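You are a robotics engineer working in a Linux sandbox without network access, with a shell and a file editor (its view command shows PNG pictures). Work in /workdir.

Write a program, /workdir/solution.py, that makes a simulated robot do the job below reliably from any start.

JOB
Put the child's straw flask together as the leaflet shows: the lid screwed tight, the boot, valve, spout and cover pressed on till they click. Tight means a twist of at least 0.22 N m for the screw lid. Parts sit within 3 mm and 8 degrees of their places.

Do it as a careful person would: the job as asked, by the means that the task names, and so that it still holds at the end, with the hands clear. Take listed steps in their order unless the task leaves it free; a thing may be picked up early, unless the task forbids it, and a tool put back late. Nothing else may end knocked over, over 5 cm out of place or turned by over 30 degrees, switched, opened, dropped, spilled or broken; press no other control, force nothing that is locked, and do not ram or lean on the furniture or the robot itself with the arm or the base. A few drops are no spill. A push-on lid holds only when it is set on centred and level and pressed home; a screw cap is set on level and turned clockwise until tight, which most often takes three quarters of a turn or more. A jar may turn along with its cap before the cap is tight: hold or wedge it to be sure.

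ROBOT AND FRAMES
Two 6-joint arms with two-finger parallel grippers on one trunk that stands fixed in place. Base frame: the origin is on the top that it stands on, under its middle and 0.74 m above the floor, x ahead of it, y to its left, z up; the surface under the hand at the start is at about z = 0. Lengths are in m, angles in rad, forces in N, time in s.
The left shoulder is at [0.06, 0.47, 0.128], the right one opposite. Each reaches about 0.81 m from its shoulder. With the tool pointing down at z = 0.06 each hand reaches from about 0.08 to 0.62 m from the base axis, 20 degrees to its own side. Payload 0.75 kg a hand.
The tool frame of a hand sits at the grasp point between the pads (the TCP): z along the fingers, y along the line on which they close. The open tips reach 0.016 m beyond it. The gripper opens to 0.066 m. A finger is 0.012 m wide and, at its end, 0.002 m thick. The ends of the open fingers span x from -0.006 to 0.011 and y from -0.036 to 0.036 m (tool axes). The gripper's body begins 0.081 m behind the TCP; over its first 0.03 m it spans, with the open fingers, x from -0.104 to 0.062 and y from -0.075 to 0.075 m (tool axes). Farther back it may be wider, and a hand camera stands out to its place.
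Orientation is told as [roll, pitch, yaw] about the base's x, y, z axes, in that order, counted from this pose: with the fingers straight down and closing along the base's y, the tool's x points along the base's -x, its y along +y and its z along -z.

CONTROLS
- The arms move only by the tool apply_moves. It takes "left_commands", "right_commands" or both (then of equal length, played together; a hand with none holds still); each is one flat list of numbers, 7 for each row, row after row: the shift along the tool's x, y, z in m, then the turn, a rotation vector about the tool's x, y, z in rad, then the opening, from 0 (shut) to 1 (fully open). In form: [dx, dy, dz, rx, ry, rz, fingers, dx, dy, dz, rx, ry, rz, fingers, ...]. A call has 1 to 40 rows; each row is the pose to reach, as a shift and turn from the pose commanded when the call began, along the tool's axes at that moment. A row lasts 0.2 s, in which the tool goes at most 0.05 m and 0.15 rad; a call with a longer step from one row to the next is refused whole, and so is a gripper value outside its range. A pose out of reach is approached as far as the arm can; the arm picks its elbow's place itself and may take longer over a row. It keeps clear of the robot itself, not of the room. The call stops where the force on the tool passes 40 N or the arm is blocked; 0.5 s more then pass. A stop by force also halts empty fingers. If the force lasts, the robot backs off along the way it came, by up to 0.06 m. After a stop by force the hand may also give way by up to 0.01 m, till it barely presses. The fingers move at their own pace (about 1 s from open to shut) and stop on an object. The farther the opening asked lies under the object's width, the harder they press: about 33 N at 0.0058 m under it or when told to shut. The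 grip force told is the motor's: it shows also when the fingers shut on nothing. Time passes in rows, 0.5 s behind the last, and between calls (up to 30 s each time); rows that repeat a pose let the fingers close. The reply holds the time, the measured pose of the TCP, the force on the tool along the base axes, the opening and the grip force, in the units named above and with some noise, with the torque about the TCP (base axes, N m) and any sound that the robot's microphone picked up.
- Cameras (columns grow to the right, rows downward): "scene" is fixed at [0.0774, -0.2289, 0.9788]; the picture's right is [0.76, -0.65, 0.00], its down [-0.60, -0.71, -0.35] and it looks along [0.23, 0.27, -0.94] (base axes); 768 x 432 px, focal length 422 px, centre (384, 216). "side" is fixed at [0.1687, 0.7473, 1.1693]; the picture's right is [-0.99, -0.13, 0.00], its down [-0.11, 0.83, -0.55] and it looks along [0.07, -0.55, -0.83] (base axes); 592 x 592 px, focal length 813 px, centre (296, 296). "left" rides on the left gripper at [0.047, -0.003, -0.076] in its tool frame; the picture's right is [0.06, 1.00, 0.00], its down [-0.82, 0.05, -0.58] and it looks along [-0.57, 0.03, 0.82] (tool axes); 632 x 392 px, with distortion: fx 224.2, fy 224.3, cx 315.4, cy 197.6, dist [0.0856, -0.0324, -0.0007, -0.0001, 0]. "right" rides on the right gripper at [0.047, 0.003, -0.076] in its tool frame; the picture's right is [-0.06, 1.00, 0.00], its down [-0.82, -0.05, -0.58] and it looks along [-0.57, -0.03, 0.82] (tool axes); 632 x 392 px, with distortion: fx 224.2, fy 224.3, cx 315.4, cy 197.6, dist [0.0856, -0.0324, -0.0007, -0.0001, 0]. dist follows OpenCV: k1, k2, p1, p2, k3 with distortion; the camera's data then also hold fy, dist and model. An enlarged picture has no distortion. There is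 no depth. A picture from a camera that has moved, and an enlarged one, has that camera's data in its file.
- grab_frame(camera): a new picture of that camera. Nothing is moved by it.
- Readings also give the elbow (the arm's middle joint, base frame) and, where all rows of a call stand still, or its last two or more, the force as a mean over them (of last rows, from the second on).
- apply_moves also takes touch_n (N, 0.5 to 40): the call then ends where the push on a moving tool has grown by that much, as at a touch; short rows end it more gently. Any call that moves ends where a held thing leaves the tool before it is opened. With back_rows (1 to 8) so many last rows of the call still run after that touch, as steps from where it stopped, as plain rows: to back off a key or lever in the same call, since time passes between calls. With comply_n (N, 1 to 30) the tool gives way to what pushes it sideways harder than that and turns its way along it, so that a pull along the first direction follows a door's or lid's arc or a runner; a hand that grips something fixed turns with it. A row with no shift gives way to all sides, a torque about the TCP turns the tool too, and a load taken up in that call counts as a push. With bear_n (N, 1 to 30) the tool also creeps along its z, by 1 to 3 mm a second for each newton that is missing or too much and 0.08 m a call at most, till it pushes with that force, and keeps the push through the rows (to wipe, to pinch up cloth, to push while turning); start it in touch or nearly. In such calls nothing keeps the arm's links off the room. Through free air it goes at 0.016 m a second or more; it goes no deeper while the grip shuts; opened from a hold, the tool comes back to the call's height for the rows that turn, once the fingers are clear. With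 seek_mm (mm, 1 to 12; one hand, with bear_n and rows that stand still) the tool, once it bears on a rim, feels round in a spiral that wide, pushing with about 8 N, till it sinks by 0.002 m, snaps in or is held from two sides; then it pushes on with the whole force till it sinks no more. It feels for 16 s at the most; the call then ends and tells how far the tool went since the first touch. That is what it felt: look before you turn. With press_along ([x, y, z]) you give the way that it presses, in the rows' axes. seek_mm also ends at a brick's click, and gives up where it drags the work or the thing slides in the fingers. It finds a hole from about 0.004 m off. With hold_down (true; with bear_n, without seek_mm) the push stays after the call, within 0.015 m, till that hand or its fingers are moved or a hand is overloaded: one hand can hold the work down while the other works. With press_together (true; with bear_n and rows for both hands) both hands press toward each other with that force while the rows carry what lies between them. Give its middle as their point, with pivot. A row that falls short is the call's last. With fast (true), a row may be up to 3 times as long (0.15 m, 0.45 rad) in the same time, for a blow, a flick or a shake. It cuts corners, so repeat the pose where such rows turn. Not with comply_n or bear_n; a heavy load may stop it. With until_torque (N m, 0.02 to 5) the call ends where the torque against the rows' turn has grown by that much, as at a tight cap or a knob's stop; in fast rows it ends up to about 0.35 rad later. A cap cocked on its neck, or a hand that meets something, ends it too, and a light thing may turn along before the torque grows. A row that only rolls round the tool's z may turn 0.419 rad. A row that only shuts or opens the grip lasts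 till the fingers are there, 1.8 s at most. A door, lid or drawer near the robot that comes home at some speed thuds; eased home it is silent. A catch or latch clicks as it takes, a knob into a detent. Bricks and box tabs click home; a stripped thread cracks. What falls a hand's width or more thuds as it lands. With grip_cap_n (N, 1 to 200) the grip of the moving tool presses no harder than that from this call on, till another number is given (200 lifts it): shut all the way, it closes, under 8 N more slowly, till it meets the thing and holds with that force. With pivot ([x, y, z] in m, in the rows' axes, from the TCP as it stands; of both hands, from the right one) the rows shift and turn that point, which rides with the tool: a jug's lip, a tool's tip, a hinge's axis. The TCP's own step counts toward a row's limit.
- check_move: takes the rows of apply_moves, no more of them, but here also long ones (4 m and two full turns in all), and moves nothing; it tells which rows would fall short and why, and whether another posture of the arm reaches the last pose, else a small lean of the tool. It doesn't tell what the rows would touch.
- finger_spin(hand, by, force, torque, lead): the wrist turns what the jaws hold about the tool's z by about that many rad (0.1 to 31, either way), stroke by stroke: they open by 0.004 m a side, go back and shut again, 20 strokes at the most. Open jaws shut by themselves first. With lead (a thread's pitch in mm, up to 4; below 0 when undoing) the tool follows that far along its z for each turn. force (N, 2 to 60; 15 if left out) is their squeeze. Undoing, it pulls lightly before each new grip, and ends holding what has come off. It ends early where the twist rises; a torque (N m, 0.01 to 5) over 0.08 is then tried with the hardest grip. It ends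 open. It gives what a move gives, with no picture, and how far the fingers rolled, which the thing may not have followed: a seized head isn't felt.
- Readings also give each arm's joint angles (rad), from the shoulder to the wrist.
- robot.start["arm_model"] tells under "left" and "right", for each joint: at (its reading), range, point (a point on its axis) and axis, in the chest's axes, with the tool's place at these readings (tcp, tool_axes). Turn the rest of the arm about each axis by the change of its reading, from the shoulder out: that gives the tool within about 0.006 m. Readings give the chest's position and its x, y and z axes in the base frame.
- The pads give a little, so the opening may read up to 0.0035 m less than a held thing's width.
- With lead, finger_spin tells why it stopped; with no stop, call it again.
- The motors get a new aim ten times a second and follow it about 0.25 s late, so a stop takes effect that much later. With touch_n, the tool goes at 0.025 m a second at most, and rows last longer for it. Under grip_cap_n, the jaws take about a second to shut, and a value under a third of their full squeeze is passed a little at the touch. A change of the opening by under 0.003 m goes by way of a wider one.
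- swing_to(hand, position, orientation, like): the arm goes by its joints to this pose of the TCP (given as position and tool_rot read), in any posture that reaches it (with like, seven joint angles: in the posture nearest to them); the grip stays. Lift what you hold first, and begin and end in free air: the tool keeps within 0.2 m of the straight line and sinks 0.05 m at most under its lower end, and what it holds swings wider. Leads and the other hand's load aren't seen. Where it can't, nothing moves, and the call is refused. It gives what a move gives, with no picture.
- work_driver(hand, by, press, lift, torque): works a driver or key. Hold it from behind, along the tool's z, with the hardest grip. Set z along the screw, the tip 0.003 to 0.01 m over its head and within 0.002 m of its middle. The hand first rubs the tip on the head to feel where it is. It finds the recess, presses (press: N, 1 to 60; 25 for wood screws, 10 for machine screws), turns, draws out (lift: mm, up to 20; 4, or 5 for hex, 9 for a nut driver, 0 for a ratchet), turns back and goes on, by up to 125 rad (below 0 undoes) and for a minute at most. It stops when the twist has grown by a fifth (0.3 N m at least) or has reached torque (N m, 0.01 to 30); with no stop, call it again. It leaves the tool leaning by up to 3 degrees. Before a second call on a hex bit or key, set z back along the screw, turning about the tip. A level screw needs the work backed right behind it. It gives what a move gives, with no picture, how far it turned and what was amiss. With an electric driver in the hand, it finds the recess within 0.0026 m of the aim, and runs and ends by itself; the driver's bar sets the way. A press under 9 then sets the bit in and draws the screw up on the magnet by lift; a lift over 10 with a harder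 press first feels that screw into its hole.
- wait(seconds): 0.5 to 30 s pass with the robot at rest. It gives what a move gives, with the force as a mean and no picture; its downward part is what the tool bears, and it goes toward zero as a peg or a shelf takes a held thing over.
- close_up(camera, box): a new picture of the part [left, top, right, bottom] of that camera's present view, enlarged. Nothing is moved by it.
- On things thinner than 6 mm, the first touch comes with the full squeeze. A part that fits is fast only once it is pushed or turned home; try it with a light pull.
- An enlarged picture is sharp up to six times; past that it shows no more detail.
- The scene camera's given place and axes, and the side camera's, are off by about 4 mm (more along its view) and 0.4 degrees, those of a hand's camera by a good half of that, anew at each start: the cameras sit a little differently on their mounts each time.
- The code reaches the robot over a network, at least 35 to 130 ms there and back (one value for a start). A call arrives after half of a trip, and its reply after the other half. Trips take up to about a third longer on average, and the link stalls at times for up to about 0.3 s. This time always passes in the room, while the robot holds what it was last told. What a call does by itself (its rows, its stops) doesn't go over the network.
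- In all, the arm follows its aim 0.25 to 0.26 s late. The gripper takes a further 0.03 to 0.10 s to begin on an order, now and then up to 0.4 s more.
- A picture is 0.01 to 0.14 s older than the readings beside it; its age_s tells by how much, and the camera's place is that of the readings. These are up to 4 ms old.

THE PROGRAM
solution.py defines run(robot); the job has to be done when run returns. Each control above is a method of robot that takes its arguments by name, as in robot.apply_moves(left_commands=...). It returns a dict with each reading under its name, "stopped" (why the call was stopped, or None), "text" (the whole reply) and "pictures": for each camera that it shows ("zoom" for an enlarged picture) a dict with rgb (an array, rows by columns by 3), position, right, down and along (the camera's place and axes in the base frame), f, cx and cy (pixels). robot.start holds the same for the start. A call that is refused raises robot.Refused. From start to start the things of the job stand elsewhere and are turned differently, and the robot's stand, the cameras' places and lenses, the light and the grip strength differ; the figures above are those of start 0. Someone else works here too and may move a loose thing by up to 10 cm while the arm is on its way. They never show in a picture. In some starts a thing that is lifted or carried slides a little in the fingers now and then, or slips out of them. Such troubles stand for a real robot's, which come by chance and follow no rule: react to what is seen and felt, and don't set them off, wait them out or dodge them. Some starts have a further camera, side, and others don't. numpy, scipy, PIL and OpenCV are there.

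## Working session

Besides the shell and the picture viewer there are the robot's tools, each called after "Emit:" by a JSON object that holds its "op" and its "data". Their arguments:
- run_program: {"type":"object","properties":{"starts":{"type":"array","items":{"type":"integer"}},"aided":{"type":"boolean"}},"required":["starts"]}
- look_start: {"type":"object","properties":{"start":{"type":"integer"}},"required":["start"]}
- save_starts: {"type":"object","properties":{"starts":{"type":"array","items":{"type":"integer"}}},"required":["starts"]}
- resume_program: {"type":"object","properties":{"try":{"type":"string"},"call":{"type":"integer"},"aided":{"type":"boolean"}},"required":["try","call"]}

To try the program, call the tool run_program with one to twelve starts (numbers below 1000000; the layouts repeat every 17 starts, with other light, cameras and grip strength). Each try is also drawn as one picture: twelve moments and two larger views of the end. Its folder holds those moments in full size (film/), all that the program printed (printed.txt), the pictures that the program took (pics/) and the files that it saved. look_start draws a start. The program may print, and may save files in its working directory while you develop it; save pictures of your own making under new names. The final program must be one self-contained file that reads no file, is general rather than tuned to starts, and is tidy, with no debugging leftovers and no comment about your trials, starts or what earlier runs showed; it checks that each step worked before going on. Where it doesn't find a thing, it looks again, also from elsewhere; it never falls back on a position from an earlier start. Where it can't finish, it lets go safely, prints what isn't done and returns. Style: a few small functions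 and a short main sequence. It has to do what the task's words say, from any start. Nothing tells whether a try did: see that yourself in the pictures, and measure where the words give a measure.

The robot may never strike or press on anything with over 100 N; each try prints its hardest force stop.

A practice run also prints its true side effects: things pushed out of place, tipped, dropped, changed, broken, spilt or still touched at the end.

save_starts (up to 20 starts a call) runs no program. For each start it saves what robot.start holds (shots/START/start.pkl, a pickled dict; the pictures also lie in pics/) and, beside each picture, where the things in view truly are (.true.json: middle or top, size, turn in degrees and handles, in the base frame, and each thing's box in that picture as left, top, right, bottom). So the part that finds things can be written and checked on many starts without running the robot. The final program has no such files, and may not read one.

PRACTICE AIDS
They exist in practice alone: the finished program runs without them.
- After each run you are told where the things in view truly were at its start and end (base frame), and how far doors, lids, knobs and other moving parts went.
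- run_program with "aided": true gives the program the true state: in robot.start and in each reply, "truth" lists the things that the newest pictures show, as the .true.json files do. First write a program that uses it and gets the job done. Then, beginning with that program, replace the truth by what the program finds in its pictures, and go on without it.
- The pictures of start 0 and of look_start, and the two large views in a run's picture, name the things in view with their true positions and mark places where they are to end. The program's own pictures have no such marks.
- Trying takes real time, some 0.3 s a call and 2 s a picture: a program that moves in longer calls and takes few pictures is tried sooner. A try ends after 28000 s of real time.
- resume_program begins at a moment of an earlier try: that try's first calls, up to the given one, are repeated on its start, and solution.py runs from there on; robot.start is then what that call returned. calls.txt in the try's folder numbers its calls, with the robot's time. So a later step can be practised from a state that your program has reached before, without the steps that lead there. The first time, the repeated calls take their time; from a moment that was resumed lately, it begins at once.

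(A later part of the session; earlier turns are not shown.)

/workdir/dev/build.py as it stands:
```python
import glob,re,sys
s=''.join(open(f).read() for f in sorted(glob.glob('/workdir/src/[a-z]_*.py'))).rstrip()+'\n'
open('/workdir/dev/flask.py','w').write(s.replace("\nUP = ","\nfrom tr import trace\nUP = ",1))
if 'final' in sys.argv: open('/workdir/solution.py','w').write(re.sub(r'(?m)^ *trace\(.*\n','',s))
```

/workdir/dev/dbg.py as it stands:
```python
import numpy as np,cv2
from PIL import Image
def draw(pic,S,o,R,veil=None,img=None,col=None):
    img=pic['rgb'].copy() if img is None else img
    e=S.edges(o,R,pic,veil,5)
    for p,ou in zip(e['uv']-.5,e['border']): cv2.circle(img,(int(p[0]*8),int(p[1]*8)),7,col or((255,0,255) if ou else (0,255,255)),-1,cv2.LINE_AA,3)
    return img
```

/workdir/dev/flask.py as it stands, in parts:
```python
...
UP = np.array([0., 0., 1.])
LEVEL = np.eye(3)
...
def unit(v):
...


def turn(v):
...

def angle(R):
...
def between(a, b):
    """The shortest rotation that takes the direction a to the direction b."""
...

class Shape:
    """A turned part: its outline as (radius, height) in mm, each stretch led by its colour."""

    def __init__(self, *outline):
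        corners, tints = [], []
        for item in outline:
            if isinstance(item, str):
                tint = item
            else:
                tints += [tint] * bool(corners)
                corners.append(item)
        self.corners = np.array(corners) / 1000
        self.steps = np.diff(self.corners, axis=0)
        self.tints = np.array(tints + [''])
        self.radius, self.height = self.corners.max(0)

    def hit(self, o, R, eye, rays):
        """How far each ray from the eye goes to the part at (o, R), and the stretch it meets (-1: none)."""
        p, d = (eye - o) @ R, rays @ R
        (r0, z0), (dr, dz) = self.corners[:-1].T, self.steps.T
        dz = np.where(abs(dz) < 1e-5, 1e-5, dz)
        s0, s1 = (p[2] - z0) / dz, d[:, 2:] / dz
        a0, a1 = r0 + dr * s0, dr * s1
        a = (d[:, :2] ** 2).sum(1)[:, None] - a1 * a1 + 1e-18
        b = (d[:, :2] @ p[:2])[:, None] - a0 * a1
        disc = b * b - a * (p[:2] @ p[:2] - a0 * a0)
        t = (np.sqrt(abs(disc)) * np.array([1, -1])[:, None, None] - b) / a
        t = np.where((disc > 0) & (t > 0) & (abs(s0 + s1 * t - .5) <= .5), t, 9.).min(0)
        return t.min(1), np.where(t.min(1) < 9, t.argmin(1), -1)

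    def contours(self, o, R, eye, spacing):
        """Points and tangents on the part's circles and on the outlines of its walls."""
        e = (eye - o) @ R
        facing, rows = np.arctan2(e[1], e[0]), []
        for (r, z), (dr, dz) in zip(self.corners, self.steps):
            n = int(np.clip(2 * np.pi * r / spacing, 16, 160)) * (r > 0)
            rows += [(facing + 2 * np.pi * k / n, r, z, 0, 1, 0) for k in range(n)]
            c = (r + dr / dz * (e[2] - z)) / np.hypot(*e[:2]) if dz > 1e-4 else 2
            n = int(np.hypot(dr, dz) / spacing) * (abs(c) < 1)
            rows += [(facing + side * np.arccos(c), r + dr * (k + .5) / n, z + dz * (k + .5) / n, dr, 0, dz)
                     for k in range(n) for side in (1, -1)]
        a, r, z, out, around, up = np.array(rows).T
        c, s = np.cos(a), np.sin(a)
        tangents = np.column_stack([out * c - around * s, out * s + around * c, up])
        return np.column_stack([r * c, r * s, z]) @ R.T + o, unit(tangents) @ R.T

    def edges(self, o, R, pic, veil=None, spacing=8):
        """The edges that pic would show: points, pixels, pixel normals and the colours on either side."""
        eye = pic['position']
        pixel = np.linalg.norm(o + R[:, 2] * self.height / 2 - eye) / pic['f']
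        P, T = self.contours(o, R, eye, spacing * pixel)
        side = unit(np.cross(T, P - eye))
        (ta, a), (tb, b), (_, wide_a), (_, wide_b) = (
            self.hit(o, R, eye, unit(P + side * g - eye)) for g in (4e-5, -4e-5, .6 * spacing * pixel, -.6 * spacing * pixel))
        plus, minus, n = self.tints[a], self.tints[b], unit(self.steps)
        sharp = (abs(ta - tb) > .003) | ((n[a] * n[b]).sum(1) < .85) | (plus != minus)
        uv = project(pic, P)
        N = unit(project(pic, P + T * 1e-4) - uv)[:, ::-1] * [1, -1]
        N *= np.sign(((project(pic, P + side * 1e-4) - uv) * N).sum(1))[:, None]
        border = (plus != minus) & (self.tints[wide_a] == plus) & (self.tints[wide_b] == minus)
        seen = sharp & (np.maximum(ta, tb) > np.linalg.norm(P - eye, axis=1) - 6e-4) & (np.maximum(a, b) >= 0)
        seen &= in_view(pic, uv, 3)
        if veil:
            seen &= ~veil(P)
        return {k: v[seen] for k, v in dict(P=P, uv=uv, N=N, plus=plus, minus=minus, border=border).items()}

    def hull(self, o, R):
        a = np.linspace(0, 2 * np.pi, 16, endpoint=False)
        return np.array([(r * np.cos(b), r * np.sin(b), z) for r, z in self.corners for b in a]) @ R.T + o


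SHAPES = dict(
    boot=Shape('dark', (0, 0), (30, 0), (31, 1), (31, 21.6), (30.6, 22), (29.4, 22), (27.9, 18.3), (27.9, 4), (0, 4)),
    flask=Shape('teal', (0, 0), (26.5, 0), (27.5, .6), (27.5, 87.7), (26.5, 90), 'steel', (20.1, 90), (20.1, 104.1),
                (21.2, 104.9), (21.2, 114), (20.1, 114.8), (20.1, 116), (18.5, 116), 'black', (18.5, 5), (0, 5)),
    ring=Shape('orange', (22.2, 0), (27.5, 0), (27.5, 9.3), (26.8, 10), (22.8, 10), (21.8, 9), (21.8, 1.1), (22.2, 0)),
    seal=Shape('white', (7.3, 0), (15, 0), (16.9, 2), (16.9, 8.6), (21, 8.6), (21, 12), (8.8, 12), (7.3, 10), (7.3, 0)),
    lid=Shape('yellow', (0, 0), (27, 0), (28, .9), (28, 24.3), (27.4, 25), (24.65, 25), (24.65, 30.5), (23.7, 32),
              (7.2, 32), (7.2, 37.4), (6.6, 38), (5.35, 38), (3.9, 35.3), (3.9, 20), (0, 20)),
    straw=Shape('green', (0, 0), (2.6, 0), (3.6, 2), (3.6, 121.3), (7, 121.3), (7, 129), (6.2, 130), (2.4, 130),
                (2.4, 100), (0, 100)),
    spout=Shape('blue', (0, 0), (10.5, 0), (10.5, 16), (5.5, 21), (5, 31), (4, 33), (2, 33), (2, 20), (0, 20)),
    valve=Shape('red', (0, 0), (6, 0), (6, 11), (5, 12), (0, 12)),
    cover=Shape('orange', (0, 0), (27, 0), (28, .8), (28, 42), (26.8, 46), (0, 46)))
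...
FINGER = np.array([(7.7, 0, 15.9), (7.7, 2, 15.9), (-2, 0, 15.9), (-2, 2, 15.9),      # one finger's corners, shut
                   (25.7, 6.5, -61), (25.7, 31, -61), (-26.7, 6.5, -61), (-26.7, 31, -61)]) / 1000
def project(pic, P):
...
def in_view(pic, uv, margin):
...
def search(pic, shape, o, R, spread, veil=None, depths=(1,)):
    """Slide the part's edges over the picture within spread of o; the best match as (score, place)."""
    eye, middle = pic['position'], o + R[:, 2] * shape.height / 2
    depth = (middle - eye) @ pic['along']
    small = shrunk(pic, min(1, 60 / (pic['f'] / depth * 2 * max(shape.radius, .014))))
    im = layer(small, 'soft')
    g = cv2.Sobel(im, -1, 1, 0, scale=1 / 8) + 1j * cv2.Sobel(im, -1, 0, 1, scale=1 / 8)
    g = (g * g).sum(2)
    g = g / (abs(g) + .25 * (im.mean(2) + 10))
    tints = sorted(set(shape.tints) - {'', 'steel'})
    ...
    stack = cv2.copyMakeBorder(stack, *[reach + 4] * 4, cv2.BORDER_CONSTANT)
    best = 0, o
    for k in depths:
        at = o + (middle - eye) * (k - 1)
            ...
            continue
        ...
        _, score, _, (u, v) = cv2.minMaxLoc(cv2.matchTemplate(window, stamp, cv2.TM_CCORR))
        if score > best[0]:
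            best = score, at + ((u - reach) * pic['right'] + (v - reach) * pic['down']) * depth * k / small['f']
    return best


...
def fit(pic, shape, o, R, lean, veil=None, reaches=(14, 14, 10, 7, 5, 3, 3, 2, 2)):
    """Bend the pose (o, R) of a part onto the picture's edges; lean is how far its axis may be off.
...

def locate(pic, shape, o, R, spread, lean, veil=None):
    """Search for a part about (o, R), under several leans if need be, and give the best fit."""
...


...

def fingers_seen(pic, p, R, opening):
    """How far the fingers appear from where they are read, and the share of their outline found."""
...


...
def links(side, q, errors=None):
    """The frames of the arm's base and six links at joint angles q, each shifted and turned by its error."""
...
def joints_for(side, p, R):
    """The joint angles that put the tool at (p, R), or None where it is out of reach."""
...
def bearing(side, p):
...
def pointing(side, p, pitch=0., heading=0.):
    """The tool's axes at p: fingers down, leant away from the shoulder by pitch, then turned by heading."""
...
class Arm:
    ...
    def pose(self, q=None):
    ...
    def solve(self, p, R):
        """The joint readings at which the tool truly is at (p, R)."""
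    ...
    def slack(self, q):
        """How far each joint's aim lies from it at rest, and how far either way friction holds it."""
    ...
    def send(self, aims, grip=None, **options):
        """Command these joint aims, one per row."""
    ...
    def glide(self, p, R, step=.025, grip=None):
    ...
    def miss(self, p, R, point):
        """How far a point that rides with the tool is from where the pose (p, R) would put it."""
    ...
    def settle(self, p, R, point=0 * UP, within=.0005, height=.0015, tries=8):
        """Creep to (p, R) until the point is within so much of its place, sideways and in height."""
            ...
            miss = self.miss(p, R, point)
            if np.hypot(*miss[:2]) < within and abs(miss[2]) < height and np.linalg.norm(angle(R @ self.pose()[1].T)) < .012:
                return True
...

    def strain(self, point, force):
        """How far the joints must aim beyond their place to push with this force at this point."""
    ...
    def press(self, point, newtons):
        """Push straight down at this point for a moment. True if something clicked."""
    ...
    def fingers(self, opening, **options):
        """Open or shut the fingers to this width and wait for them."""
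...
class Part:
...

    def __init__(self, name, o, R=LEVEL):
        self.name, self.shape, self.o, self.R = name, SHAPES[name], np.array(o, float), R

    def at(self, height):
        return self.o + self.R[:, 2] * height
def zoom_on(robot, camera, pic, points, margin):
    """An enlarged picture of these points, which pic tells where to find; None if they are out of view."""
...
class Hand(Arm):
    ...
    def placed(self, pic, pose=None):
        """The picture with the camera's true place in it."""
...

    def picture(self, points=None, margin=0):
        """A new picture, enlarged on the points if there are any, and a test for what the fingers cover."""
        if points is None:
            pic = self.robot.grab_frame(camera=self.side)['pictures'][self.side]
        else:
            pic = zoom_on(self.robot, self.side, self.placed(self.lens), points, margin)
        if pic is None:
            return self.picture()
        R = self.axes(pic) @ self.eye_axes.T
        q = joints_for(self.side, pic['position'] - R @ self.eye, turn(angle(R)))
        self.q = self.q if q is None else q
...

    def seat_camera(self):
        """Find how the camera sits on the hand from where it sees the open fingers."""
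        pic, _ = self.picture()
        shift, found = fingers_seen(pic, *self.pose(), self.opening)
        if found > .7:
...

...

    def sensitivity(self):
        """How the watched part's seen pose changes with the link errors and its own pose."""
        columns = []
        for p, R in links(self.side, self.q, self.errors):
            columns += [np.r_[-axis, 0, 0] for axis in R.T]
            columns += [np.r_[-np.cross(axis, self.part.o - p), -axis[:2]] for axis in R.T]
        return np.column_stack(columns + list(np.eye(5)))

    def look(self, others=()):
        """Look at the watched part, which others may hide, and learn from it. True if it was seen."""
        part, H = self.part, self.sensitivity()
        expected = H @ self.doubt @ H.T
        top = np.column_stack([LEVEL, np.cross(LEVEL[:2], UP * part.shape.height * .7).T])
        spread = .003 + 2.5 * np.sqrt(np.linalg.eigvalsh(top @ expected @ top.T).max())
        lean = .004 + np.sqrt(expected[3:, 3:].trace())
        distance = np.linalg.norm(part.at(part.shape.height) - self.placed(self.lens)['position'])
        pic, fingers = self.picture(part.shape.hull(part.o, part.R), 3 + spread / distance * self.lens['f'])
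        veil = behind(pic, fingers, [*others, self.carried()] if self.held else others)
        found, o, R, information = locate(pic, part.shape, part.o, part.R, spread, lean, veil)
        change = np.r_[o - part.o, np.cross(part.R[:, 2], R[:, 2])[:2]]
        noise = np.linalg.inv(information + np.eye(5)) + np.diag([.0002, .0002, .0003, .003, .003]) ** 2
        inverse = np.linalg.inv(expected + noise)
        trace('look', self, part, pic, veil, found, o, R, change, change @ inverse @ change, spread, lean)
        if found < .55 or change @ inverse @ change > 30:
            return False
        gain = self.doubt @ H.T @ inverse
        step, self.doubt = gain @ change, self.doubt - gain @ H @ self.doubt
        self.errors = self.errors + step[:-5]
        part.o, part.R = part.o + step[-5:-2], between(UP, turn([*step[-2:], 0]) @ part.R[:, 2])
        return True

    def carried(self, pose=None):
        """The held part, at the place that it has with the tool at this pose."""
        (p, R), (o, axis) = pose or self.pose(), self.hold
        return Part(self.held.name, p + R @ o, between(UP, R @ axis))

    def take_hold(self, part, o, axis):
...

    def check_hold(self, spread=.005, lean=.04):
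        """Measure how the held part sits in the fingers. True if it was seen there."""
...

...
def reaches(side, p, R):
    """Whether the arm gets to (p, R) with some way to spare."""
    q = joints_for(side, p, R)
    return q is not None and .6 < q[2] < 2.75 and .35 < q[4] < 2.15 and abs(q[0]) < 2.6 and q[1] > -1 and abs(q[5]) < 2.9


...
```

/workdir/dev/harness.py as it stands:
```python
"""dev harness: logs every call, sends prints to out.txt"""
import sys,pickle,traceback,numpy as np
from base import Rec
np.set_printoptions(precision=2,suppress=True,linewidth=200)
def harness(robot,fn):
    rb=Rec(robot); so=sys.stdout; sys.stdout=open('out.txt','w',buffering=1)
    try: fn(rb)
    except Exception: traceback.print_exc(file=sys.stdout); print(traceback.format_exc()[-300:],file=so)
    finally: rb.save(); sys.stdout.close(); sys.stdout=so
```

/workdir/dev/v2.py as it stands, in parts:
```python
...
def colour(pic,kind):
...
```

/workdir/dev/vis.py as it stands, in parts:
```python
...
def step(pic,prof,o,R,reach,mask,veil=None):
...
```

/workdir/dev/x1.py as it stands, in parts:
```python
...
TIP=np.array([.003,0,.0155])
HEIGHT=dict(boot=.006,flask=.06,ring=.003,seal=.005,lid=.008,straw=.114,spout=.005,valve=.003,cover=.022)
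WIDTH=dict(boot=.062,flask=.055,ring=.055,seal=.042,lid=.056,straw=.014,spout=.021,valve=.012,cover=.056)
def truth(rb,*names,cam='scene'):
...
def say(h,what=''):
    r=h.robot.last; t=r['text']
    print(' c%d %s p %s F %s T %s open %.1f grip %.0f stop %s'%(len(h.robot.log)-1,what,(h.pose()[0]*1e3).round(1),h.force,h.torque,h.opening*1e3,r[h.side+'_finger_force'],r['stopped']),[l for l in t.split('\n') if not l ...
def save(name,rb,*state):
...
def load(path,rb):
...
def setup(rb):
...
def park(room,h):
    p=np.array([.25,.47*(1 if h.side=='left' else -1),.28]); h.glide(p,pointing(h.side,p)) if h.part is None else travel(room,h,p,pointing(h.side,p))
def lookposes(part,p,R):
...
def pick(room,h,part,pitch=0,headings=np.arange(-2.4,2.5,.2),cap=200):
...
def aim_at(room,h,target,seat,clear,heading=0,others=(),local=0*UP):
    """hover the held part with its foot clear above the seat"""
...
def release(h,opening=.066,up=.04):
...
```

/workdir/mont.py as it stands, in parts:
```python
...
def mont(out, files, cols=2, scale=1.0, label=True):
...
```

View /workdir/tmp/a.png

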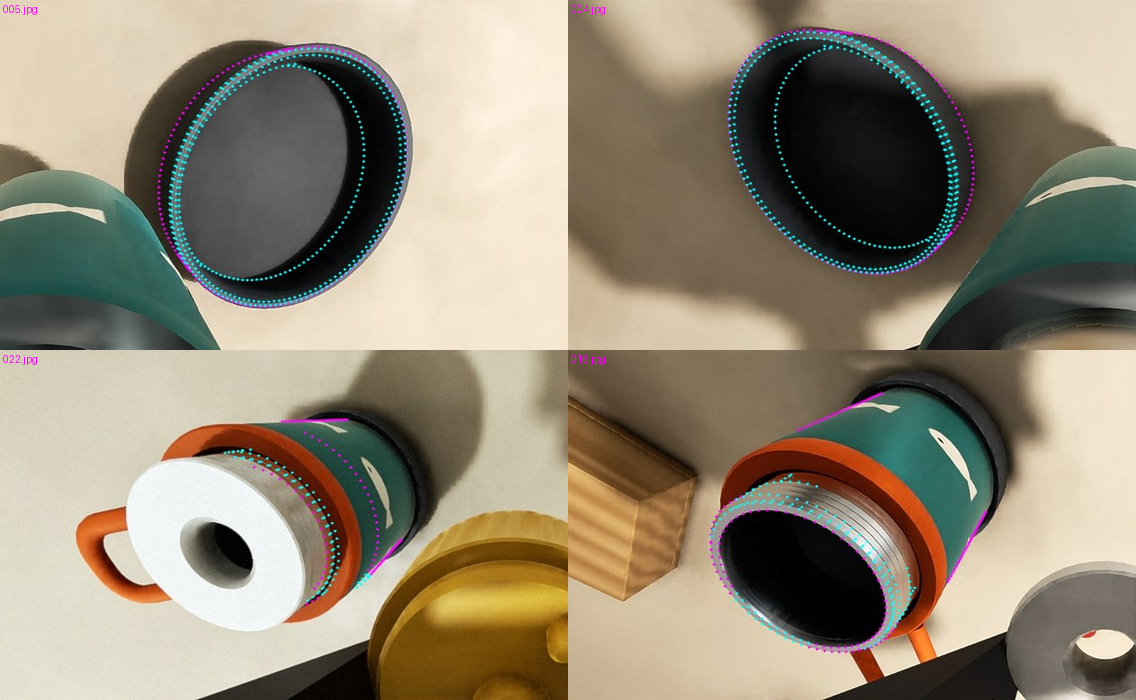

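```bash
cd /workdir && python3 - <<'E'
s=open('/workdir/src/b_shapes.py').read()
a=s.index("class Shape:"); b=s.index("    def hit(")
s=s[:a]+'''class Shape:
    """A turned body: stretches from (radius, height) to (radius, height), each with its colour."""

    def __init__(self, stretches, tints):
        self.stretches, self.tints = np.array(stretches), np.array([*tints, ''])
        self.starts, self.steps = self.stretches[:, 0], self.stretches[:, 1] - self.stretches[:, 0]
        self.corners = np.unique(self.stretches.reshape(-1, 2).round(5), axis=0)
        self.radius, self.height = self.corners.max(0)

    def topped(self, other, height):
        """This shape with another on it at this height, without what no view from above shows."""
        whole = Shape([*self.stretches, *(other.stretches + [0, height])], [*self.tints[:-1], *other.tints[:-1]])
        r, z = np.vstack([whole.starts + whole.steps * t for t in (.05, .5, .95)]).T
        eyes = np.array([(x, 0, .3) for x in (-.15, -.03, .03, .3, 1)])
        met = np.hstack([whole.hit(0 * UP, LEVEL, eye, unit(np.column_stack([r, 0 * r, z]) - eye))[1] for eye in eyes])
        keep = np.union1d(met[met >= 0], 0)
        return Shape(whole.stretches[keep], whole.tints[keep])

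'''+s[b:]
s=s.replace("(r0, z0), (dr, dz) = self.corners[:-1].T, self.steps.T","(r0, z0), (dr, dz) = self.starts.T, self.steps.T")
s=s.replace("""        for (r, z), (dr, dz) in zip(self.corners, self.steps):
            n = int(np.clip(2 * np.pi * r / spacing, 16, 160)) * (r > 0)
            rows += [(facing + 2 * np.pi * k / n, r, z, 0, 1, 0) for k in range(n)]
""","""        for r, z in self.corners:
            n = int(np.clip(2 * np.pi * r / spacing, 16, 120)) * (r > 0)
            rows += [(facing + 2 * np.pi * k / n, r, z, 0, 1, 0) for k in range(n)]
        for (r, z), (dr, dz) in zip(self.starts, self.steps):
""")
a=s.index("        side = unit(np.cross(T, P - eye))"); b=s.index("    def hull(")
s=s[:a]+'''        side = unit(np.cross(T, P - eye))
        (ta, a), (tb, b) = (self.hit(o, R, eye, unit(P + side * g - eye)) for g in (4e-5, -4e-5))
        plus, minus, n = self.tints[a], self.tints[b], unit(self.steps)
        seen = (abs(ta - tb) > .003) | ((n[a] * n[b]).sum(1) < .85) | (plus != minus)
        seen &= (np.maximum(ta, tb) > np.linalg.norm(P - eye, axis=1) - 6e-4) & (np.maximum(a, b) >= 0)
        seen &= in_view(pic, project(pic, P), 3)
        if veil:
            seen[seen] = ~veil(P[seen])
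        P, T, side, plus, minus = (x[seen] for x in (P, T, side, plus, minus))
        wide_plus, wide_minus = (self.tints[self.hit(o, R, eye, unit(P + side * g * spacing * pixel - eye))[1]] for g in (.6, -.6))
        uv = project(pic, P)
        N = unit(project(pic, P + T * 1e-4) - uv)[:, ::-1] * [1, -1]
        N *= np.sign(((project(pic, P + side * 1e-4) - uv) * N).sum(1))[:, None]
        return dict(P=P, uv=uv, N=N, plus=plus, minus=minus, border=(plus != minus) & (wide_plus == plus) & (wide_minus == minus))

'''+s[b:]
s=s.replace("""        return np.array([(r * np.cos(b), r * np.sin(b), z) for r, z in self.corners for b in a]) @ R.T + o

""","""        return np.array([(r * np.cos(b), r * np.sin(b), z) for r, z in self.corners for b in a]) @ R.T + o


def turned(*outline):
    \"\"\"A shape from its outline as (radius, height) in mm, each run of corners led by its colour.\"\"\"
    corners, tints = [], []
    for item in outline:
        if isinstance(item, str):
            tint = item
        else:
            corners.append(np.array(item) / 1000)
            tints.append(tint)
    return Shape(list(zip(corners, corners[1:])), tints[1:])

""")
import re
a=s.index("SHAPES = dict(")
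s=s[:a]+s[a:].replace("=Shape(","=turned(").replace("\n                (","\n                 (").replace("\n              (7.2","\n               (7.2")
open('/workdir/src/b_shapes.py','w').write(s)

s=open('/workdir/src/c_vision.py').read()
s=s.replace('''within spread of o; the best match as (score, place)."""''','''within spread of o; the best (score, place) at each depth."""''')
s=s.replace("    best = 0, o\n    for k in depths:","    matches = []\n    for k in depths:")
s=s.replace("""        if score > best[0]:
            best = score, at + ((u - reach) * pic['right'] + (v - reach) * pic['down']) * depth * k / small['f']
    return best
""","""        matches.append((score, at + ((u - reach) * pic['right'] + (v - reach) * pic['down']) * depth * k / small['f']))
    return sorted(matches, key=lambda match: -match[0])
""")
a=s.index("def locate("); b=s.index("def fingers_seen(")
s=s[:a]+'''def locate(pic, shape, o, R, spread, depth_spread, lean, veil=None):
    """Search for a part about (o, R), at several depths and leans if need be, and give the best fit."""
    middle = o + R[:, 2] * shape.height / 2
    depth = min((end - pic['position']) @ pic['along'] for end in (o, o + R[:, 2] * shape.height))
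    steps, starts = int(np.clip(depth_spread / depth / .03, 1, 5)), []
    leans = [(0, 0)] + [(k * np.cos(a), k * np.sin(a)) for k in (.025, .06, .1) if k < 2.5 * lean for a in np.arange(6) * 1.047]
    best = 0, o, R, None
    for i, tilt in enumerate(leans):
        tilted = turn(R[:, :2] @ tilt) @ R
        matches = search(pic, shape, middle - tilted[:, 2] * shape.height / 2, tilted, spread, veil, 1.03 ** np.arange(-steps, steps + 1))
        for _, at in matches[:1]:
            matches += search(pic, shape, at, tilted, .003, veil, (.985, 1, 1.015))[:1]
        starts = sorted(starts + [(*match, tilted) for match in matches], key=lambda start: -start[0])
        for _ in range(1 if i == 0 else 0):
            starts.append((9, o, R))
        if i in (0, len(leans) - 1):
            for _, at, axes in starts[:1] + [(0, o, R)] * (i == 0) + starts[1:4]:
                best = max(best, fit(pic, shape, at, axes, lean, veil), key=lambda result: result[0])
                if best[0] > .85:
                    return best
            starts = []
    return best


class Veil:
    """A test for the points that a hand's fingers, at (p, R), or other parts hide in a picture."""

    def __init__(self, pic, parts, p=None, R=None, opening=0):
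        self.pic, self.parts, self.covered = pic, parts, np.zeros(pic['rgb'].shape[:2], np.uint8)
        for side in (1, -1) if p is not None else ():
            hull = cv2.convexHull(project(pic, (FINGER + [0, opening / 2, 0]) * [1, side, 1] @ R.T + p).astype(np.int32))
            cv2.fillConvexPoly(self.covered, hull, 1)
            cv2.polylines(self.covered, [hull], True, 1, int(.025 * pic['f']))

    def __call__(self, P):
        pic, eye = self.pic, self.pic['position']
        u, v = np.clip(project(pic, P), 0, np.array(self.covered.shape[::-1]) - 1).astype(int).T
        hidden = self.covered[v, u] > 0
        for part in self.parts:
            for way in (pic['right'], -pic['right'], pic['down'], -pic['down']):
                reach = part.shape.hit(part.o, part.R, eye, unit(P + way * .0008 - eye))[0]
                hidden |= reach < np.linalg.norm(P - eye, axis=1) - .001
        return hidden


'''+s[b:]
s=s.replace("""        for _ in range(1 if i == 0 else 0):
            starts.append((9, o, R))
""","")
open('/workdir/src/c_vision.py','w').write(s)

s=open('/workdir/src/e_hand.py').read()
s=s.replace("""    def __init__(self, name, o, R=LEVEL):
        self.name, self.shape, self.o, self.R = name, SHAPES[name], np.array(o, float), R
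""","""    def __init__(self, name, o, R=LEVEL):
        self.name, self.shape, self.o, self.R = name, SHAPES[name], np.array(o, float), R
        self.loop = None
""")
a=s.index("    def picture("); b=s.index("    def seat_camera(")
s=s[:a]+'''    def picture(self, points=None, margin=0):
        """A new picture, enlarged on the points if there are any."""
        pic = None if points is None else zoom_on(self.robot, self.side, self.placed(self.lens), points, margin)
        pic = pic or self.robot.grab_frame(camera=self.side)['pictures'][self.side]
        R = self.axes(pic) @ self.eye_axes.T
        q = joints_for(self.side, pic['position'] - R @ self.eye, turn(angle(R)))
        self.q = self.q if q is None else q
        return self.placed(pic)

'''+s[b:]
s=s.replace("""        pic, _ = self.picture()
        shift, found = fingers_seen(pic, *self.pose(), self.opening)""","""        shift, found = fingers_seen(self.picture(), *self.pose(), self.opening)""")
a=s.index("    def sensitivity("); b=s.index("    def carried(")
s=s[:a]+'''    def sensitivity(self):
        """How the watched part's seen pose changes with the link errors and its own pose."""
        columns, o, across_axis = [], self.part.o, self.part.R[:, :2]
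        for p, R in links(self.side, self.q, self.errors):
            columns += [np.r_[-axis, 0, 0] for axis in R.T]
            columns += [np.r_[-np.cross(axis, o - p), -axis @ across_axis] for axis in R.T]
        return np.column_stack(columns + list(np.eye(5)))

    def look(self, others=()):
        """Look at the watched part, which others may hide, and learn from it. True if it was seen."""
        part, H = self.part, self.sensitivity()
        expected = H @ self.doubt @ H.T
        top = np.column_stack([LEVEL, np.cross(part.R[:, :2].T, part.R[:, 2] * part.shape.height * .7).T])
        at_top, lean = top @ expected @ top.T, .004 + np.sqrt(expected[3:, 3:].trace())
        sight = part.at(part.shape.height) - self.placed(self.lens)['position']
        spread = .003 + 2.5 * np.sqrt(np.linalg.eigvalsh(at_top).max())
        depth_spread = 3 / np.sqrt(unit(sight) @ np.linalg.solve(at_top, unit(sight)))
        pic = self.picture(part.shape.hull(part.o, part.R), 3 + spread / np.linalg.norm(sight) * self.lens['f'])
        veil = Veil(pic, [*others, self.carried()] if self.held else others, *self.pose(), self.opening)
        found, o, R, information = locate(pic, part.shape, part.o, part.R, spread, depth_spread, lean, veil)
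        trace('look', self, part, pic, veil, found, o, R, spread, depth_spread, lean)
        if found < .6:
            return False
        change = np.r_[o - part.o, np.cross(part.R[:, 2], R[:, 2]) @ part.R[:, :2]]
        noise = np.linalg.inv(information + np.eye(5)) + np.diag([.0002, .0002, .0003, .003, .003]) ** 2
        inverse = np.linalg.inv(expected + noise)
        trace('chi', change @ inverse @ change)
        if change @ inverse @ change > 25:
            return False
        gain = self.doubt @ H.T @ inverse
        step, self.doubt = gain @ change, self.doubt - gain @ H @ self.doubt
        self.errors = self.errors + step[:-5]
        part.o, part.R = part.o + step[-5:-2], turn(part.R[:, :2] @ step[-2:]) @ part.R
        return True

'''+s[b:]
a=s.index("    def check_hold("); 
s=s[:a]+'''    def check_hold(self, spread=.012, lean=.04):
        """Measure how the held part sits in the fingers. True if it was seen there."""
        part = self.carried()
        pic = self.picture(part.shape.hull(part.o, part.R), 3 + spread * 6 * self.lens['f'])
        part, veil = self.carried(), Veil(pic, (), *self.pose(), self.opening)
        found, o, R, _ = locate(pic, part.shape, part.o, part.R, spread, spread, lean, veil)
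        trace('hold', self, part, pic, veil, found, o, R, spread, spread, lean)
        if found > .6:
            self.take_hold(self.held, o, R[:, 2])
        return found > .6

    def tool_for(self, o, axis, R):
        """The tool pose, turned as little as can be from R, that puts the held part's foot at o along axis."""
        R = between(R @ self.hold[1], axis) @ R
        return o - R @ self.hold[0], R
'''
open('/workdir/src/e_hand.py','w').write(s)

s=open('/workdir/src/f_room.py').read()
s=s.replace("""    return q is not None and .6 < q[2] < 2.75 and .35 < q[4] < 2.15 and abs(q[0]) < 2.6 and q[1] > -1 and abs(q[5]) < 2.9
""","""    return (q is not None and abs(q[0]) < 2.6 and q[1] > -.75 and .5 < q[2] < 2.75 and .35 < q[4] < 2.1 and abs(q[5]) < 2.85
            and np.sin(-q[1]) * abs(np.sin(q[0])) < .42)
""").replace('''gets to (p, R) with some way to spare."""''','''gets to (p, R) with some way to spare and with its elbow over the table."""''')
open('/workdir/src/f_room.py','w').write(s)
E
cat > dev/tr.py <<'E'
import numpy as np,os,pickle,time
from PIL import Image
from dbg import draw
N=[0]; SAVE=[True]; KEEP=[.75]
def trace(kind,*a):
    if kind in('look','hold'):
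        hand,part,pic,veil,found,o,R,spread,ds,lean=a; N[0]+=1
        ch=np.r_[o-part.o,np.cross(part.R[:,2],R[:,2])[:2]]
        print('\n'*(trace.open)+' %s#%d c%d %s %s %.2f %s s%.0f d%.0f l%.0f'%(kind,N[0],len(hand.robot.log)-1,hand.side[0],part.name,found,(ch*1e3).round(1).tolist(),spread*1e3,ds*1e3,lean*1e3),end='' if kind=='look' and found>=.6 else '\n')
        if SAVE[0]:
            os.makedirs('v',exist_ok=True); Image.fromarray(draw(pic,part.shape,o,R,veil)).save('v/%03d.jpg'%N[0],quality=88)
            if found<KEEP[0]:
                for k in [k for k in pic if k not in('rgb','f','fy','cx','cy','dist','position','right','down','along')]: del pic[k]
                pickle.dump((pic,part.shape,part.o,part.R,spread,ds,lean,veil),open('v/%03d.pkl'%N[0],'wb'))
    elif kind=='chi': print(' chi %.1f'%a[0])
    elif kind=='travel': print(' travel',a[0].side[0],'need %.0f rise %d fall %d'%(a[1]*1e3,a[2],a[3]))
    else: print(' ',kind,*a)
trace.open=0
E
python3 - <<'E'
s=open('/workdir/dev/x1.py').read()
s=s.replace("np.array([.25,.47*(1 if h.side=='left' else -1),.28])","np.array([.3,.47*(1 if h.side=='left' else -1),.3])")
s=s.replace("'left joints','right joints','stop')","'left joints','right joints','stop','head')").replace("seal=.005","seal=.006")
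open('/workdir/dev/x1.py','w').write(s)
s=open('/workdir/src/d_arm.py').read()
s=s.replace("""            if np.hypot(*miss[:2]) < within and""","""            trace('miss', (miss * 1e3).round(1), ((self.solve(p, R) - self.q) * 1e3).round(0), ((self.aim - self.q - self.slack(self.q)[0]) * 1e3).round(0))
            if np.hypot(*miss[:2]) < within and""")
open('/workdir/src/d_arm.py','w').write(s)
E
cat > solution.py <<'E'
import sys,os; sys.path.insert(0,'/workdir/dev')
from harness import *
from x1 import *
def run(robot): harness(robot,main)
def lower(h,p,R,what):
    h.glide(p,R,.005); say(h,what); print('   miss',h.miss(p,R,h.hold[0])*1e3)
def main(rb):
    hands,room=setup(rb); P=room.parts; h=hands['right']; S=P['boot']
    pick(room,h,P['flask'])
    p,R=aim_at(room,h,S,.004,.028); lower(h,p,R,'in')
    for F in (14,20,26):
        ok=h.press(h.carried().o,F); say(h,'press %d'%F)
        if ok: break
    release(h,up=.08); S.shape=S.shape.topped(P.pop('flask').shape,.004)
    yaw=P['ring'].yaw-bearing('right',P['ring'].o); yaw=(yaw+np.pi/2)%np.pi-np.pi/2
    pick(room,h,P['ring'],headings=[yaw])
    p,R=aim_at(room,h,S,.094,.126); lower(h,p,R,'in'); release(h); S.shape=S.shape.topped(P.pop('ring').shape,.094)
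    pick(room,h,P['seal'])
    p,R=aim_at(room,h,S,.115,.126); lower(h,p,R,'in'); release(h); S.shape=S.shape.topped(P.pop('seal').shape,.1114); truth(rb,'flask','ring','seal')
    pick(room,h,P['lid'])
    p,R=aim_at(room,h,S,.112,.13,heading=0); truth(rb,'flask','lid')
    save('lidhover',rb,hands,room,p,R)
    lower(h,p,R,'in'); truth(rb,'flask','lid')
    lower(h,p-UP*.006,R,'in'); truth(rb,'flask','lid')
    save('lidon',rb,hands,room,p,R)
E
python3 dev/build.py; python3 - <<'E'
import sys,time; sys.path.insert(0,'/workdir/dev')
from flask import *
S=SHAPES['boot']
for n,z in(('flask',.004),('ring',.094),('seal',.1114),('lid',.104),('straw',.0207),('spout',.136),('cover',.129)):
    S=S.topped(SHAPES[n],z); print(n,len(S.stretches),len(S.corners),S.height)
E
```

```text
flask 17 19 0.12
ring 21 24 0.12
seal 24 29 0.1234
lid 23 27 0.142
straw 23 28 0.1507
spout 24 29 0.169
cover 18 23 0.175
```

Emit:
{"op": "run_program", "data": {"starts": [7], "aided": true}}

```text
start 7: the program ran to its end; ended at 56 s after 32 calls; force stops 0; side effects: none; picture: runs/016_start7/film.png
truly, at the start (base frame, m): rubber flask boot middle [0.416, -0.168, 0.011], turned 33.0 degrees; carrying ring middle [0.256, 0.295, 0.005], turned -106.0 degrees; mouth seal middle [0.373, 0.141, 0.006], turned 86.0 degrees; drinking straw middle [0.37, -0.302, 0.07], turned 67.0 degrees; small steel flask middle [0.218, 0.096, 0.058], turned -160.0 degrees; screw lid middle [0.271, -0.166, 0.019], turned -74.0 degrees; air valve middle [0.346, -0.075, 0.006], turned -7.0 degrees; drinking spout middle [0.317, 0.007, 0.017], turned 98.0 degrees; spout cover middle [0.175, -0.226, 0.023], turned -57.0 degrees; straw holder middle [0.37, -0.302, 0.018], turned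 -107.0 degrees; straw flask leaflet middle [0.589, -0.083, 0.133], turned -90.0 degrees; round vase middle [0.61, -0.43, 0.095], turned -70.0 degrees; photo frame middle [0.633, 0.411, 0.104], turned -78.0 degrees
truly, at the end (base frame, m): rubber flask boot middle [0.414, -0.17, 0.011], turned 32.0 degrees; carrying ring middle [0.256, 0.295, 0.005], turned -106.0 degrees; mouth seal middle [0.373, 0.141, 0.006], turned 86.0 degrees; drinking straw middle [0.37, -0.302, 0.07], turned 67.0 degrees; small steel flask middle [0.414, -0.17, 0.062], turned 166.0 degrees; screw lid middle [0.271, -0.166, 0.019], turned -74.0 degrees; air valve middle [0.346, -0.075, 0.006], turned -7.0 degrees; drinking spout middle [0.317, 0.007, 0.017], turned 98.0 degrees; spout cover middle [0.175, -0.226, 0.023], turned -57.0 degrees; straw holder middle [0.37, -0.302, 0.018], turned -107.0 degrees; straw flask leaflet middle [0.589, -0.083, 0.133], turned -90.0 degrees; round vase middle [0.61, -0.43, 0.095], turned -70.0 degrees; photo frame middle [0.633, 0.411, 0.104], turned -78.0 degrees
,h,P['ring'],headings=[yaw])
    ~~~~^^^^^^^^^^^^^^^^^^^^^^^^^^^^^^^^^
  File "/workdir/dev/x1.py", line 50, in pick
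    _,a,R,gap,h.pitch=best; print('pick',part.name,'heading %.1f pitch %.2f gap %.0f'%(a,h.pitch,gap*1e3))
    ^^^^^^^^^^^^^^^^^
TypeError: cannot unpack non-iterable NoneType object
```

```bash
cd /workdir; cut -c1-130 runs/016_start7/out.txt
```

```text
seat True [ 4.17  1.61 -1.89]
seat True [-1.46  0.97  0.34]
pick flask heading 0.0 pitch 0.15 gap 55
 travel r need 25 rise 1 fall 1
 look#1 c7 r flask 0.89 [-8.6, -2.8, 0.1, 4.6, 43.9] s50 d18 l58 chi 1.5
 look#2 c9 r flask 0.91 [1.2, 0.0, 0.4, 1.0, 2.0] s7 d3 l11 chi 1.8
  miss [  5.2  20.5 -10.9] [   0.  134. -210.    3.   74.  -19.] [  2.  20. -23.   1.   5.   6.]
  miss [ 1.1  0.4 -0.4] [  0.  15. -27.  -5.  18.   4.] [  3.  35. -43.  -2.  22.   2.]
  miss [ 0.7 -1.3 -0.2] [ 0. -4.  8. -5. -1.  5.] [ 3. 31. -8. -8.  8.  8.]
  miss [-1.1 -0.3  2.8] [  1. -13.  17.   3. -10.   1.] [ 4.  2. 23. -4. -4.  8.]
  miss [1.1 0.3 2.5] [ -0. -10.  11.  -4. -11.  -0.] [  4. -28.  27.  -2. -15.   7.]
  miss [-0.4 -0.4  1.4] [ 0. -4.  3.  1. -0. -8.] [  4. -32.  19.  -2.  -9.  -3.]
  settle True
  miss [ 1.1  1.  -5.7] [ -1.  15. -10.   0.   0.   3.] [  2. -10.   0.   0.  -2.   0.]
  miss [-0.6  0.  -1.3] [ 1.  3. -1. -0.  1. -0.] [-2. 21. -7.  0. -1.  3.]
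  miss [-0.7  0.  -0.8] [ 1.  3. -2. -0.  2.  0.] [  4.  23. -10.  -1.   6.   2.]
  settle True [-0.68  0.04 -0.84]
 c17 at grasp p [221.2  95.1  76.6] F [-1.5 -6.1 -0.8] T [ 0.   -0.02  0.05] open 66.0 grip 0 stop None []
 c18 shut p [221.   95.2  76.5] F [-2.1 -8.4  0.6] T [ 0.09 -0.09  0.02] open 53.6 grip 30 stop None []
 c19 lifted p [220.5  94.2 102.1] F [-2.2 -9.6 -4.3] T [ 0.1   0.01 -0.02] open 53.6 grip 30 stop None []
  hold before [12.24  0.   75.53] [-149.59    0.23 -988.75]
 hold#3 c20 r flask 0.95 [-0.1, -0.4, 0.3, -1.0, 2.2] s12 d12 l40
  hold after [12.56 -0.03 75.15] [-151.1    -1.58 -988.52]
 travel r need 25 rise 2 fall 2
 look#4 c22 r boot 0.89 [1.3, -3.2, -0.9, -1.6, 3.8] s19 d6 l13 chi 0.7
 look#5 c24 r boot 0.55 [1.4, 3.6, -3.4, 21.3, -0.3] s11 d3 l11
 hold#6 c25 r flask 0.94 [-0.1, -0.1, -0.0, -0.4, 1.0] s12 d12 l40
  hold [12.71  0.   75.13] [-152.06   -1.92 -988.37]
  miss [1.4 2.4 2.3] [ 1. -0. -7.  2.  1. -2.] [  4. -17.  -5.  -1.   3.   0.]
  miss [3.5 1.7 2. ] [ 0.  0. -6. -4. -5.  4.] [  4. -16. -13.  -1.  -2.   1.]
  miss [-0.  -0.1 -0.3] [-0. -0.  1.  0. -1.  2.] [  3. -15. -11.  -2.  -5.   5.]
  settle True [-0.03 -0.12 -0.34]
 c28 hover p [ 417.4 -168.3  104.3] F [-0.6 -0.1 -3.5] T [ 0.04 -0.01 -0.03] open 53.6 grip 30 stop None []
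 c29 in p [ 416.8 -168.8   82.6] F [0.4 0.2 4. ] T [-0.16  0.17  0.  ] open 53.6 grip 30 stop None []
   miss [ 0.34  0.26 -2.56]
 c30 press 14 p [ 415.5 -170.1   81.3] F [ 0.2 -0.6  2.7] T [ 0.06 -0.05  0.02] open 53.6 grip 30 stop None ['heard: snap']
 c31 open p [ 415.7 -170.5   81.3] F [1.1 0.7 0.9] T [0.01 0.11 0.02] open 66.0 grip 0 stop None []
Traceback (most recent call last):
  File "/workdir/dev/harness.py", line 7, in harness
    try: fn(rb)
         ~~^^^^
  File "solution.py", line 16, in main
    pick(room,h,P['ring'],headings=[yaw])
    ~~~~^^^^^^^^^^^^^^^^^^^^^^^^^^^^^^^^^
  File "/workdir/dev/x1.py", line 50, in pick
    _,a,R,gap,h.pitch=best; print('pick',part.name,'heading %.1f pitch %.2f gap %.0f'%(a,h.pitch,gap*1e3))
    ^^^^^^^^^^^^^^^^^
TypeError: cannot unpack non-iterable NoneType object
```

```bash
cd /workdir && cat > tmp/t7.py <<'E'
import sys,time,pickle; sys.path.insert(0,'/workdir/dev')
from flask import *
from dbg import draw
from PIL import Image
sys.path.insert(0,'/workdir'); from mont import mont
np.set_printoptions(precision=1,suppress=True)
ims=[]
for f in sys.argv[1:]:
    pic,S,o,R,sp,ds,lean,veil=pickle.load(open(f,'rb')); t=time.time()
    fo,o2,R2,_=locate(pic,S,o,R,sp,ds,lean,veil); print(f,'%.2f'%fo,(o2-o)*1e3,'%.1fs'%(time.time()-t))
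    ims+=[Image.fromarray(draw(pic,S,o,R,veil)),Image.fromarray(draw(pic,S,o2,R2,veil))]
mont('/workdir/tmp/a.png',ims,2,1)
E
rm -f tmp/a.png; python3 tmp/t7.py runs/016_start7/v/005.pkl
```

```text
runs/016_start7/v/005.pkl 0.55 [ 1.4  3.6 -3.4] 0.7s
```

View /workdir/tmp/a.png

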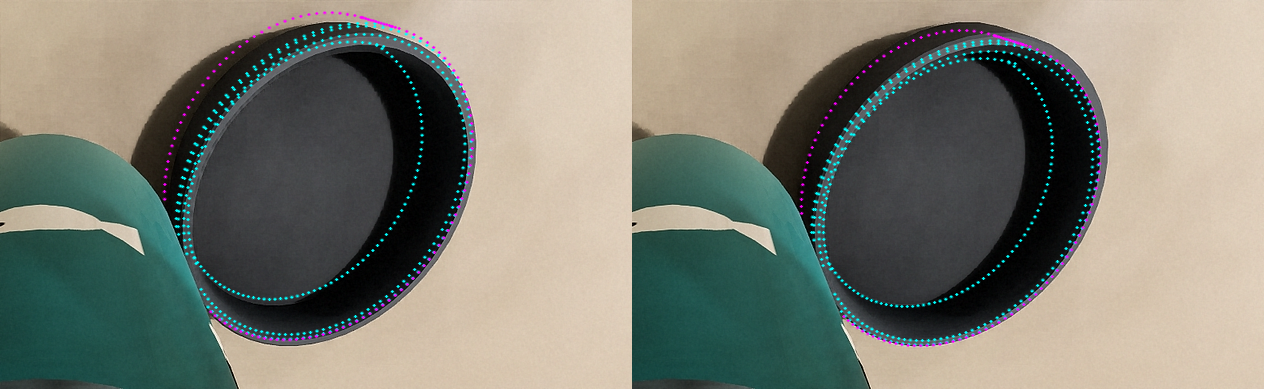

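Emit:
{"op": "run_program", "data": {"starts": [29], "aided": true}}

```text
start 29: the program ran to its end; ended at 169 s after 102 calls; force stops 0; side effects: kid lid is still touched; picture: runs/017_start29/film.png
truly, at the start (base frame, m): rubber flask boot middle [0.277, -0.233, 0.011], turned -127.0 degrees; carrying ring middle [0.331, 0.066, 0.005], turned 70.0 degrees; mouth seal middle [0.228, 0.122, 0.006], turned -119.0 degrees; drinking straw middle [0.391, -0.336, 0.07], turned 86.0 degrees; small steel flask middle [0.363, -0.071, 0.058], turned 117.0 degrees; screw lid middle [0.139, -0.341, 0.019], turned -71.0 degrees; air valve middle [0.293, -0.13, 0.006], turned -54.0 degrees; drinking spout middle [0.111, -0.016, 0.017], turned 60.0 degrees; spout cover middle [0.235, -0.008, 0.023], turned -151.0 degrees; straw holder middle [0.391, -0.336, 0.018], turned -88.0 degrees; straw flask leaflet middle [0.559, -0.018, 0.133], turned -84.0 degrees; round vase middle [0.61, -0.43, 0.095], turned -70.0 degrees
truly, at the end (base frame, m): rubber flask boot middle [0.276, -0.231, 0.011], turned -127.0 degrees; carrying ring middle [0.286, -0.219, 0.099], turned 50.0 degrees; mouth seal middle [0.276, -0.231, 0.118], turned -146.0 degrees; drinking straw middle [0.391, -0.336, 0.07], turned 86.0 degrees; small steel flask middle [0.276, -0.231, 0.062], turned 112.0 degrees; screw lid middle [0.276, -0.231, 0.131], turned 44.0 degrees; air valve middle [0.293, -0.13, 0.006], turned -54.0 degrees; drinking spout middle [0.111, -0.016, 0.017], turned 60.0 degrees; spout cover middle [0.235, -0.008, 0.023], turned -151.0 degrees; straw holder middle [0.391, -0.336, 0.018], turned -88.0 degrees; straw flask leaflet middle [0.559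, -0.018, 0.133], turned -84.0 degrees; photo frame middle [0.633, 0.411, 0.104], turned -78.0 degrees; round vase middle [0.61, -0.43, 0.095], turned -70.0 degrees
```

```bash
cd /workdir; cut -c1-130 runs/017_start29/out.txt | grep -v '^  miss' | tail -42
```

```text
 look#17 c71 r boot 0.80 [0.5, -0.5, 0.6, 2.1, 3.3] s5 d2 l9 chi 3.5
 hold#18 c72 r seal 0.77 [-0.0, -0.0, 0.1, -0.7, -0.3] s12 d12 l40
  hold [ 3.59 -0.33 21.29] [-148.57   13.06 -988.82]
  settle True [-0.01 -0.42 -0.58]
 c74 hover p [ 274.9 -232.7  148.5] F [3.9 3.7 1.1] T [-0.01 -0.07 -0.02] open 40.2 grip 20 stop None []
 c75 in p [ 275.2 -233.9  137.7] F [0.4 0.  3.8] T [-0.05  0.09  0.  ] open 40.2 grip 19 stop None []
   miss [-0.24  0.66 -0.75]
 c76 open p [ 275.  -233.9  137.1] F [-0.1  0.4  2.4] T [-0.02  0.07 -0.01] open 66.0 grip 0 stop None []
   truth flask [0.276, -0.231, 0.062] yaw 112.0 tilt 0 [0.004, 0.12] {}
   truth ring [0.287, -0.218, 0.099] yaw 50.0 tilt 0 [0.094, 0.104] {}
   truth seal [0.277, -0.231, 0.118] yaw -146.0 tilt 0 [0.112, 0.124] {}
pick lid heading -2.2 pitch 0.30 gap 11
 travel r need 25 rise 2 fall 1
 look#19 c80 r lid 0.85 [-5.4, 0.0, -0.7, 7.7, 9.3] s20 d4 l16 chi 2.0
 look#20 c82 r lid 0.84 [0.4, -0.7, -1.3, 1.9, 4.0] s5 d1 l10 chi 8.6
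  settle True
  settle True [-0.4  -0.57 -0.76]
 c87 at grasp p [ 135.2 -339.7   24.3] F [0.  1.1 3.5] T [-0.09  0.01 -0.06] open 66.0 grip 0 stop None []
 c88 shut p [ 135.1 -340.5   23.4] F [ 1.6  2.9 10.7] T [-0.15  0.18 -0.02] open 54.8 grip 20 stop None []
 c89 lifted p [ 134.5 -339.2   54.8] F [-0.8  0.6 -4.9] T [ 0.1  -0.05  0.01] open 54.8 grip 19 stop None []
  hold before [ 5.71  0.   22.92] [-301.64   -4.29 -953.41]
 hold#21 c90 r lid 0.75 [-0.2, -0.3, -0.7, -12.4, -1.5] s12 d12 l40
  hold after [ 5.74 -0.34 23.62] [-290.17   -0.95 -956.97]
 travel r need 15 rise 1 fall 1
 look#22 c92 r boot 0.76 [1.0, 0.2, 1.6, -4.4, -7.5] s14 d5 l11 chi 3.1
 look#23 c94 r boot 0.71 [-0.4, 0.2, -0.4, 4.9, 4.7] s5 d2 l8 chi 3.2
 hold#24 c95 r lid 0.80 [-0.1, 0.0, -0.0, 2.2, 1.0] s12 d12 l40
  hold [ 5.8  -0.25 23.62] [-289.23   -3.17 -957.25]
  settle True [-0.13 -0.57 -0.22]
 c97 hover p [ 273.7 -232.9  155.6] F [3.5 2.2 0.9] T [-0.07  0.05  0.01] open 54.8 grip 20 stop None []
   truth flask [0.276, -0.231, 0.062] yaw 112.0 tilt 0 [0.004, 0.12] {}
   truth lid [0.276, -0.231, 0.151] yaw 45.0 tilt 0 [0.132, 0.17] {}
== checkpoint lidhover call 98
 c99 in p [ 272.8 -234.6  137.6] F [0.8 0.7 3.6] T [-0.11  0.09  0.03] open 54.8 grip 20 stop None []
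   miss [ 0.66  0.97 -0.14]
   truth flask [0.276, -0.231, 0.062] yaw 112.0 tilt 0 [0.004, 0.12] {}
   truth lid [0.274, -0.233, 0.133] yaw 44.0 tilt 7 [0.111, 0.155] {}
 c101 in p [ 274.1 -233.4  134.6] F [-1.  -0.4  8.4] T [-0.23  0.05  0.  ] open 54.8 grip 20 stop None []
   miss [-0.57 -0.37 -3.2 ]
   truth flask [0.276, -0.231, 0.062] yaw 112.0 tilt 0 [0.004, 0.12] {}
   truth lid [0.276, -0.231, 0.131] yaw 44.0 tilt 0 [0.112, 0.15] {}
== checkpoint lidon call 102
```

```bash
cd /workdir
cat > solution.py <<'E'
import sys,os; sys.path.insert(0,'/workdir/dev')
from harness import *
from x1 import *
def run(robot): harness(robot,main)
def main(rb):
    hands,room,p,R=load('/workdir/runs/017_start29/lidon.pkl',rb); P=room.parts; h=hands['right']; S=P['boot']
    lid=h.carried(); release(h,up=.045); truth(rb,'flask','lid')
    R=pointing('right',lid.o,0,2.7); p=np.r_[S.o[:2],.112+.008+.0155]-R@[.001,0,0]
    h.glide(p+UP*.04,R); h.settle(p+UP*.02,R); h.settle(p,R); h.fingers(0); say(h,'shut'); truth(rb,'flask','lid')
    save('regrip',rb,hands,room)
    rest=h.q+h.slack(h.q)[0]; strain=h.strain(h.pose()[0],-UP*14)
    h.send([rest+strain*.5,rest+strain,rest+strain]); say(h,'press'); truth(rb,'flask','lid')
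    a=0
    for k in range(11):
        h.send([rest+strain+np.r_[0,0,0,0,0,a+.125*i] for i in (1,2,3,4,4,4)],until_torque=.35); a+=.5; say(h,'turn %.1f q6 %.3f'%(a,h.q[5]-rest[5])); truth(rb,'flask','lid')
        if h.stopped: break
E
```

```text
(no output)
```

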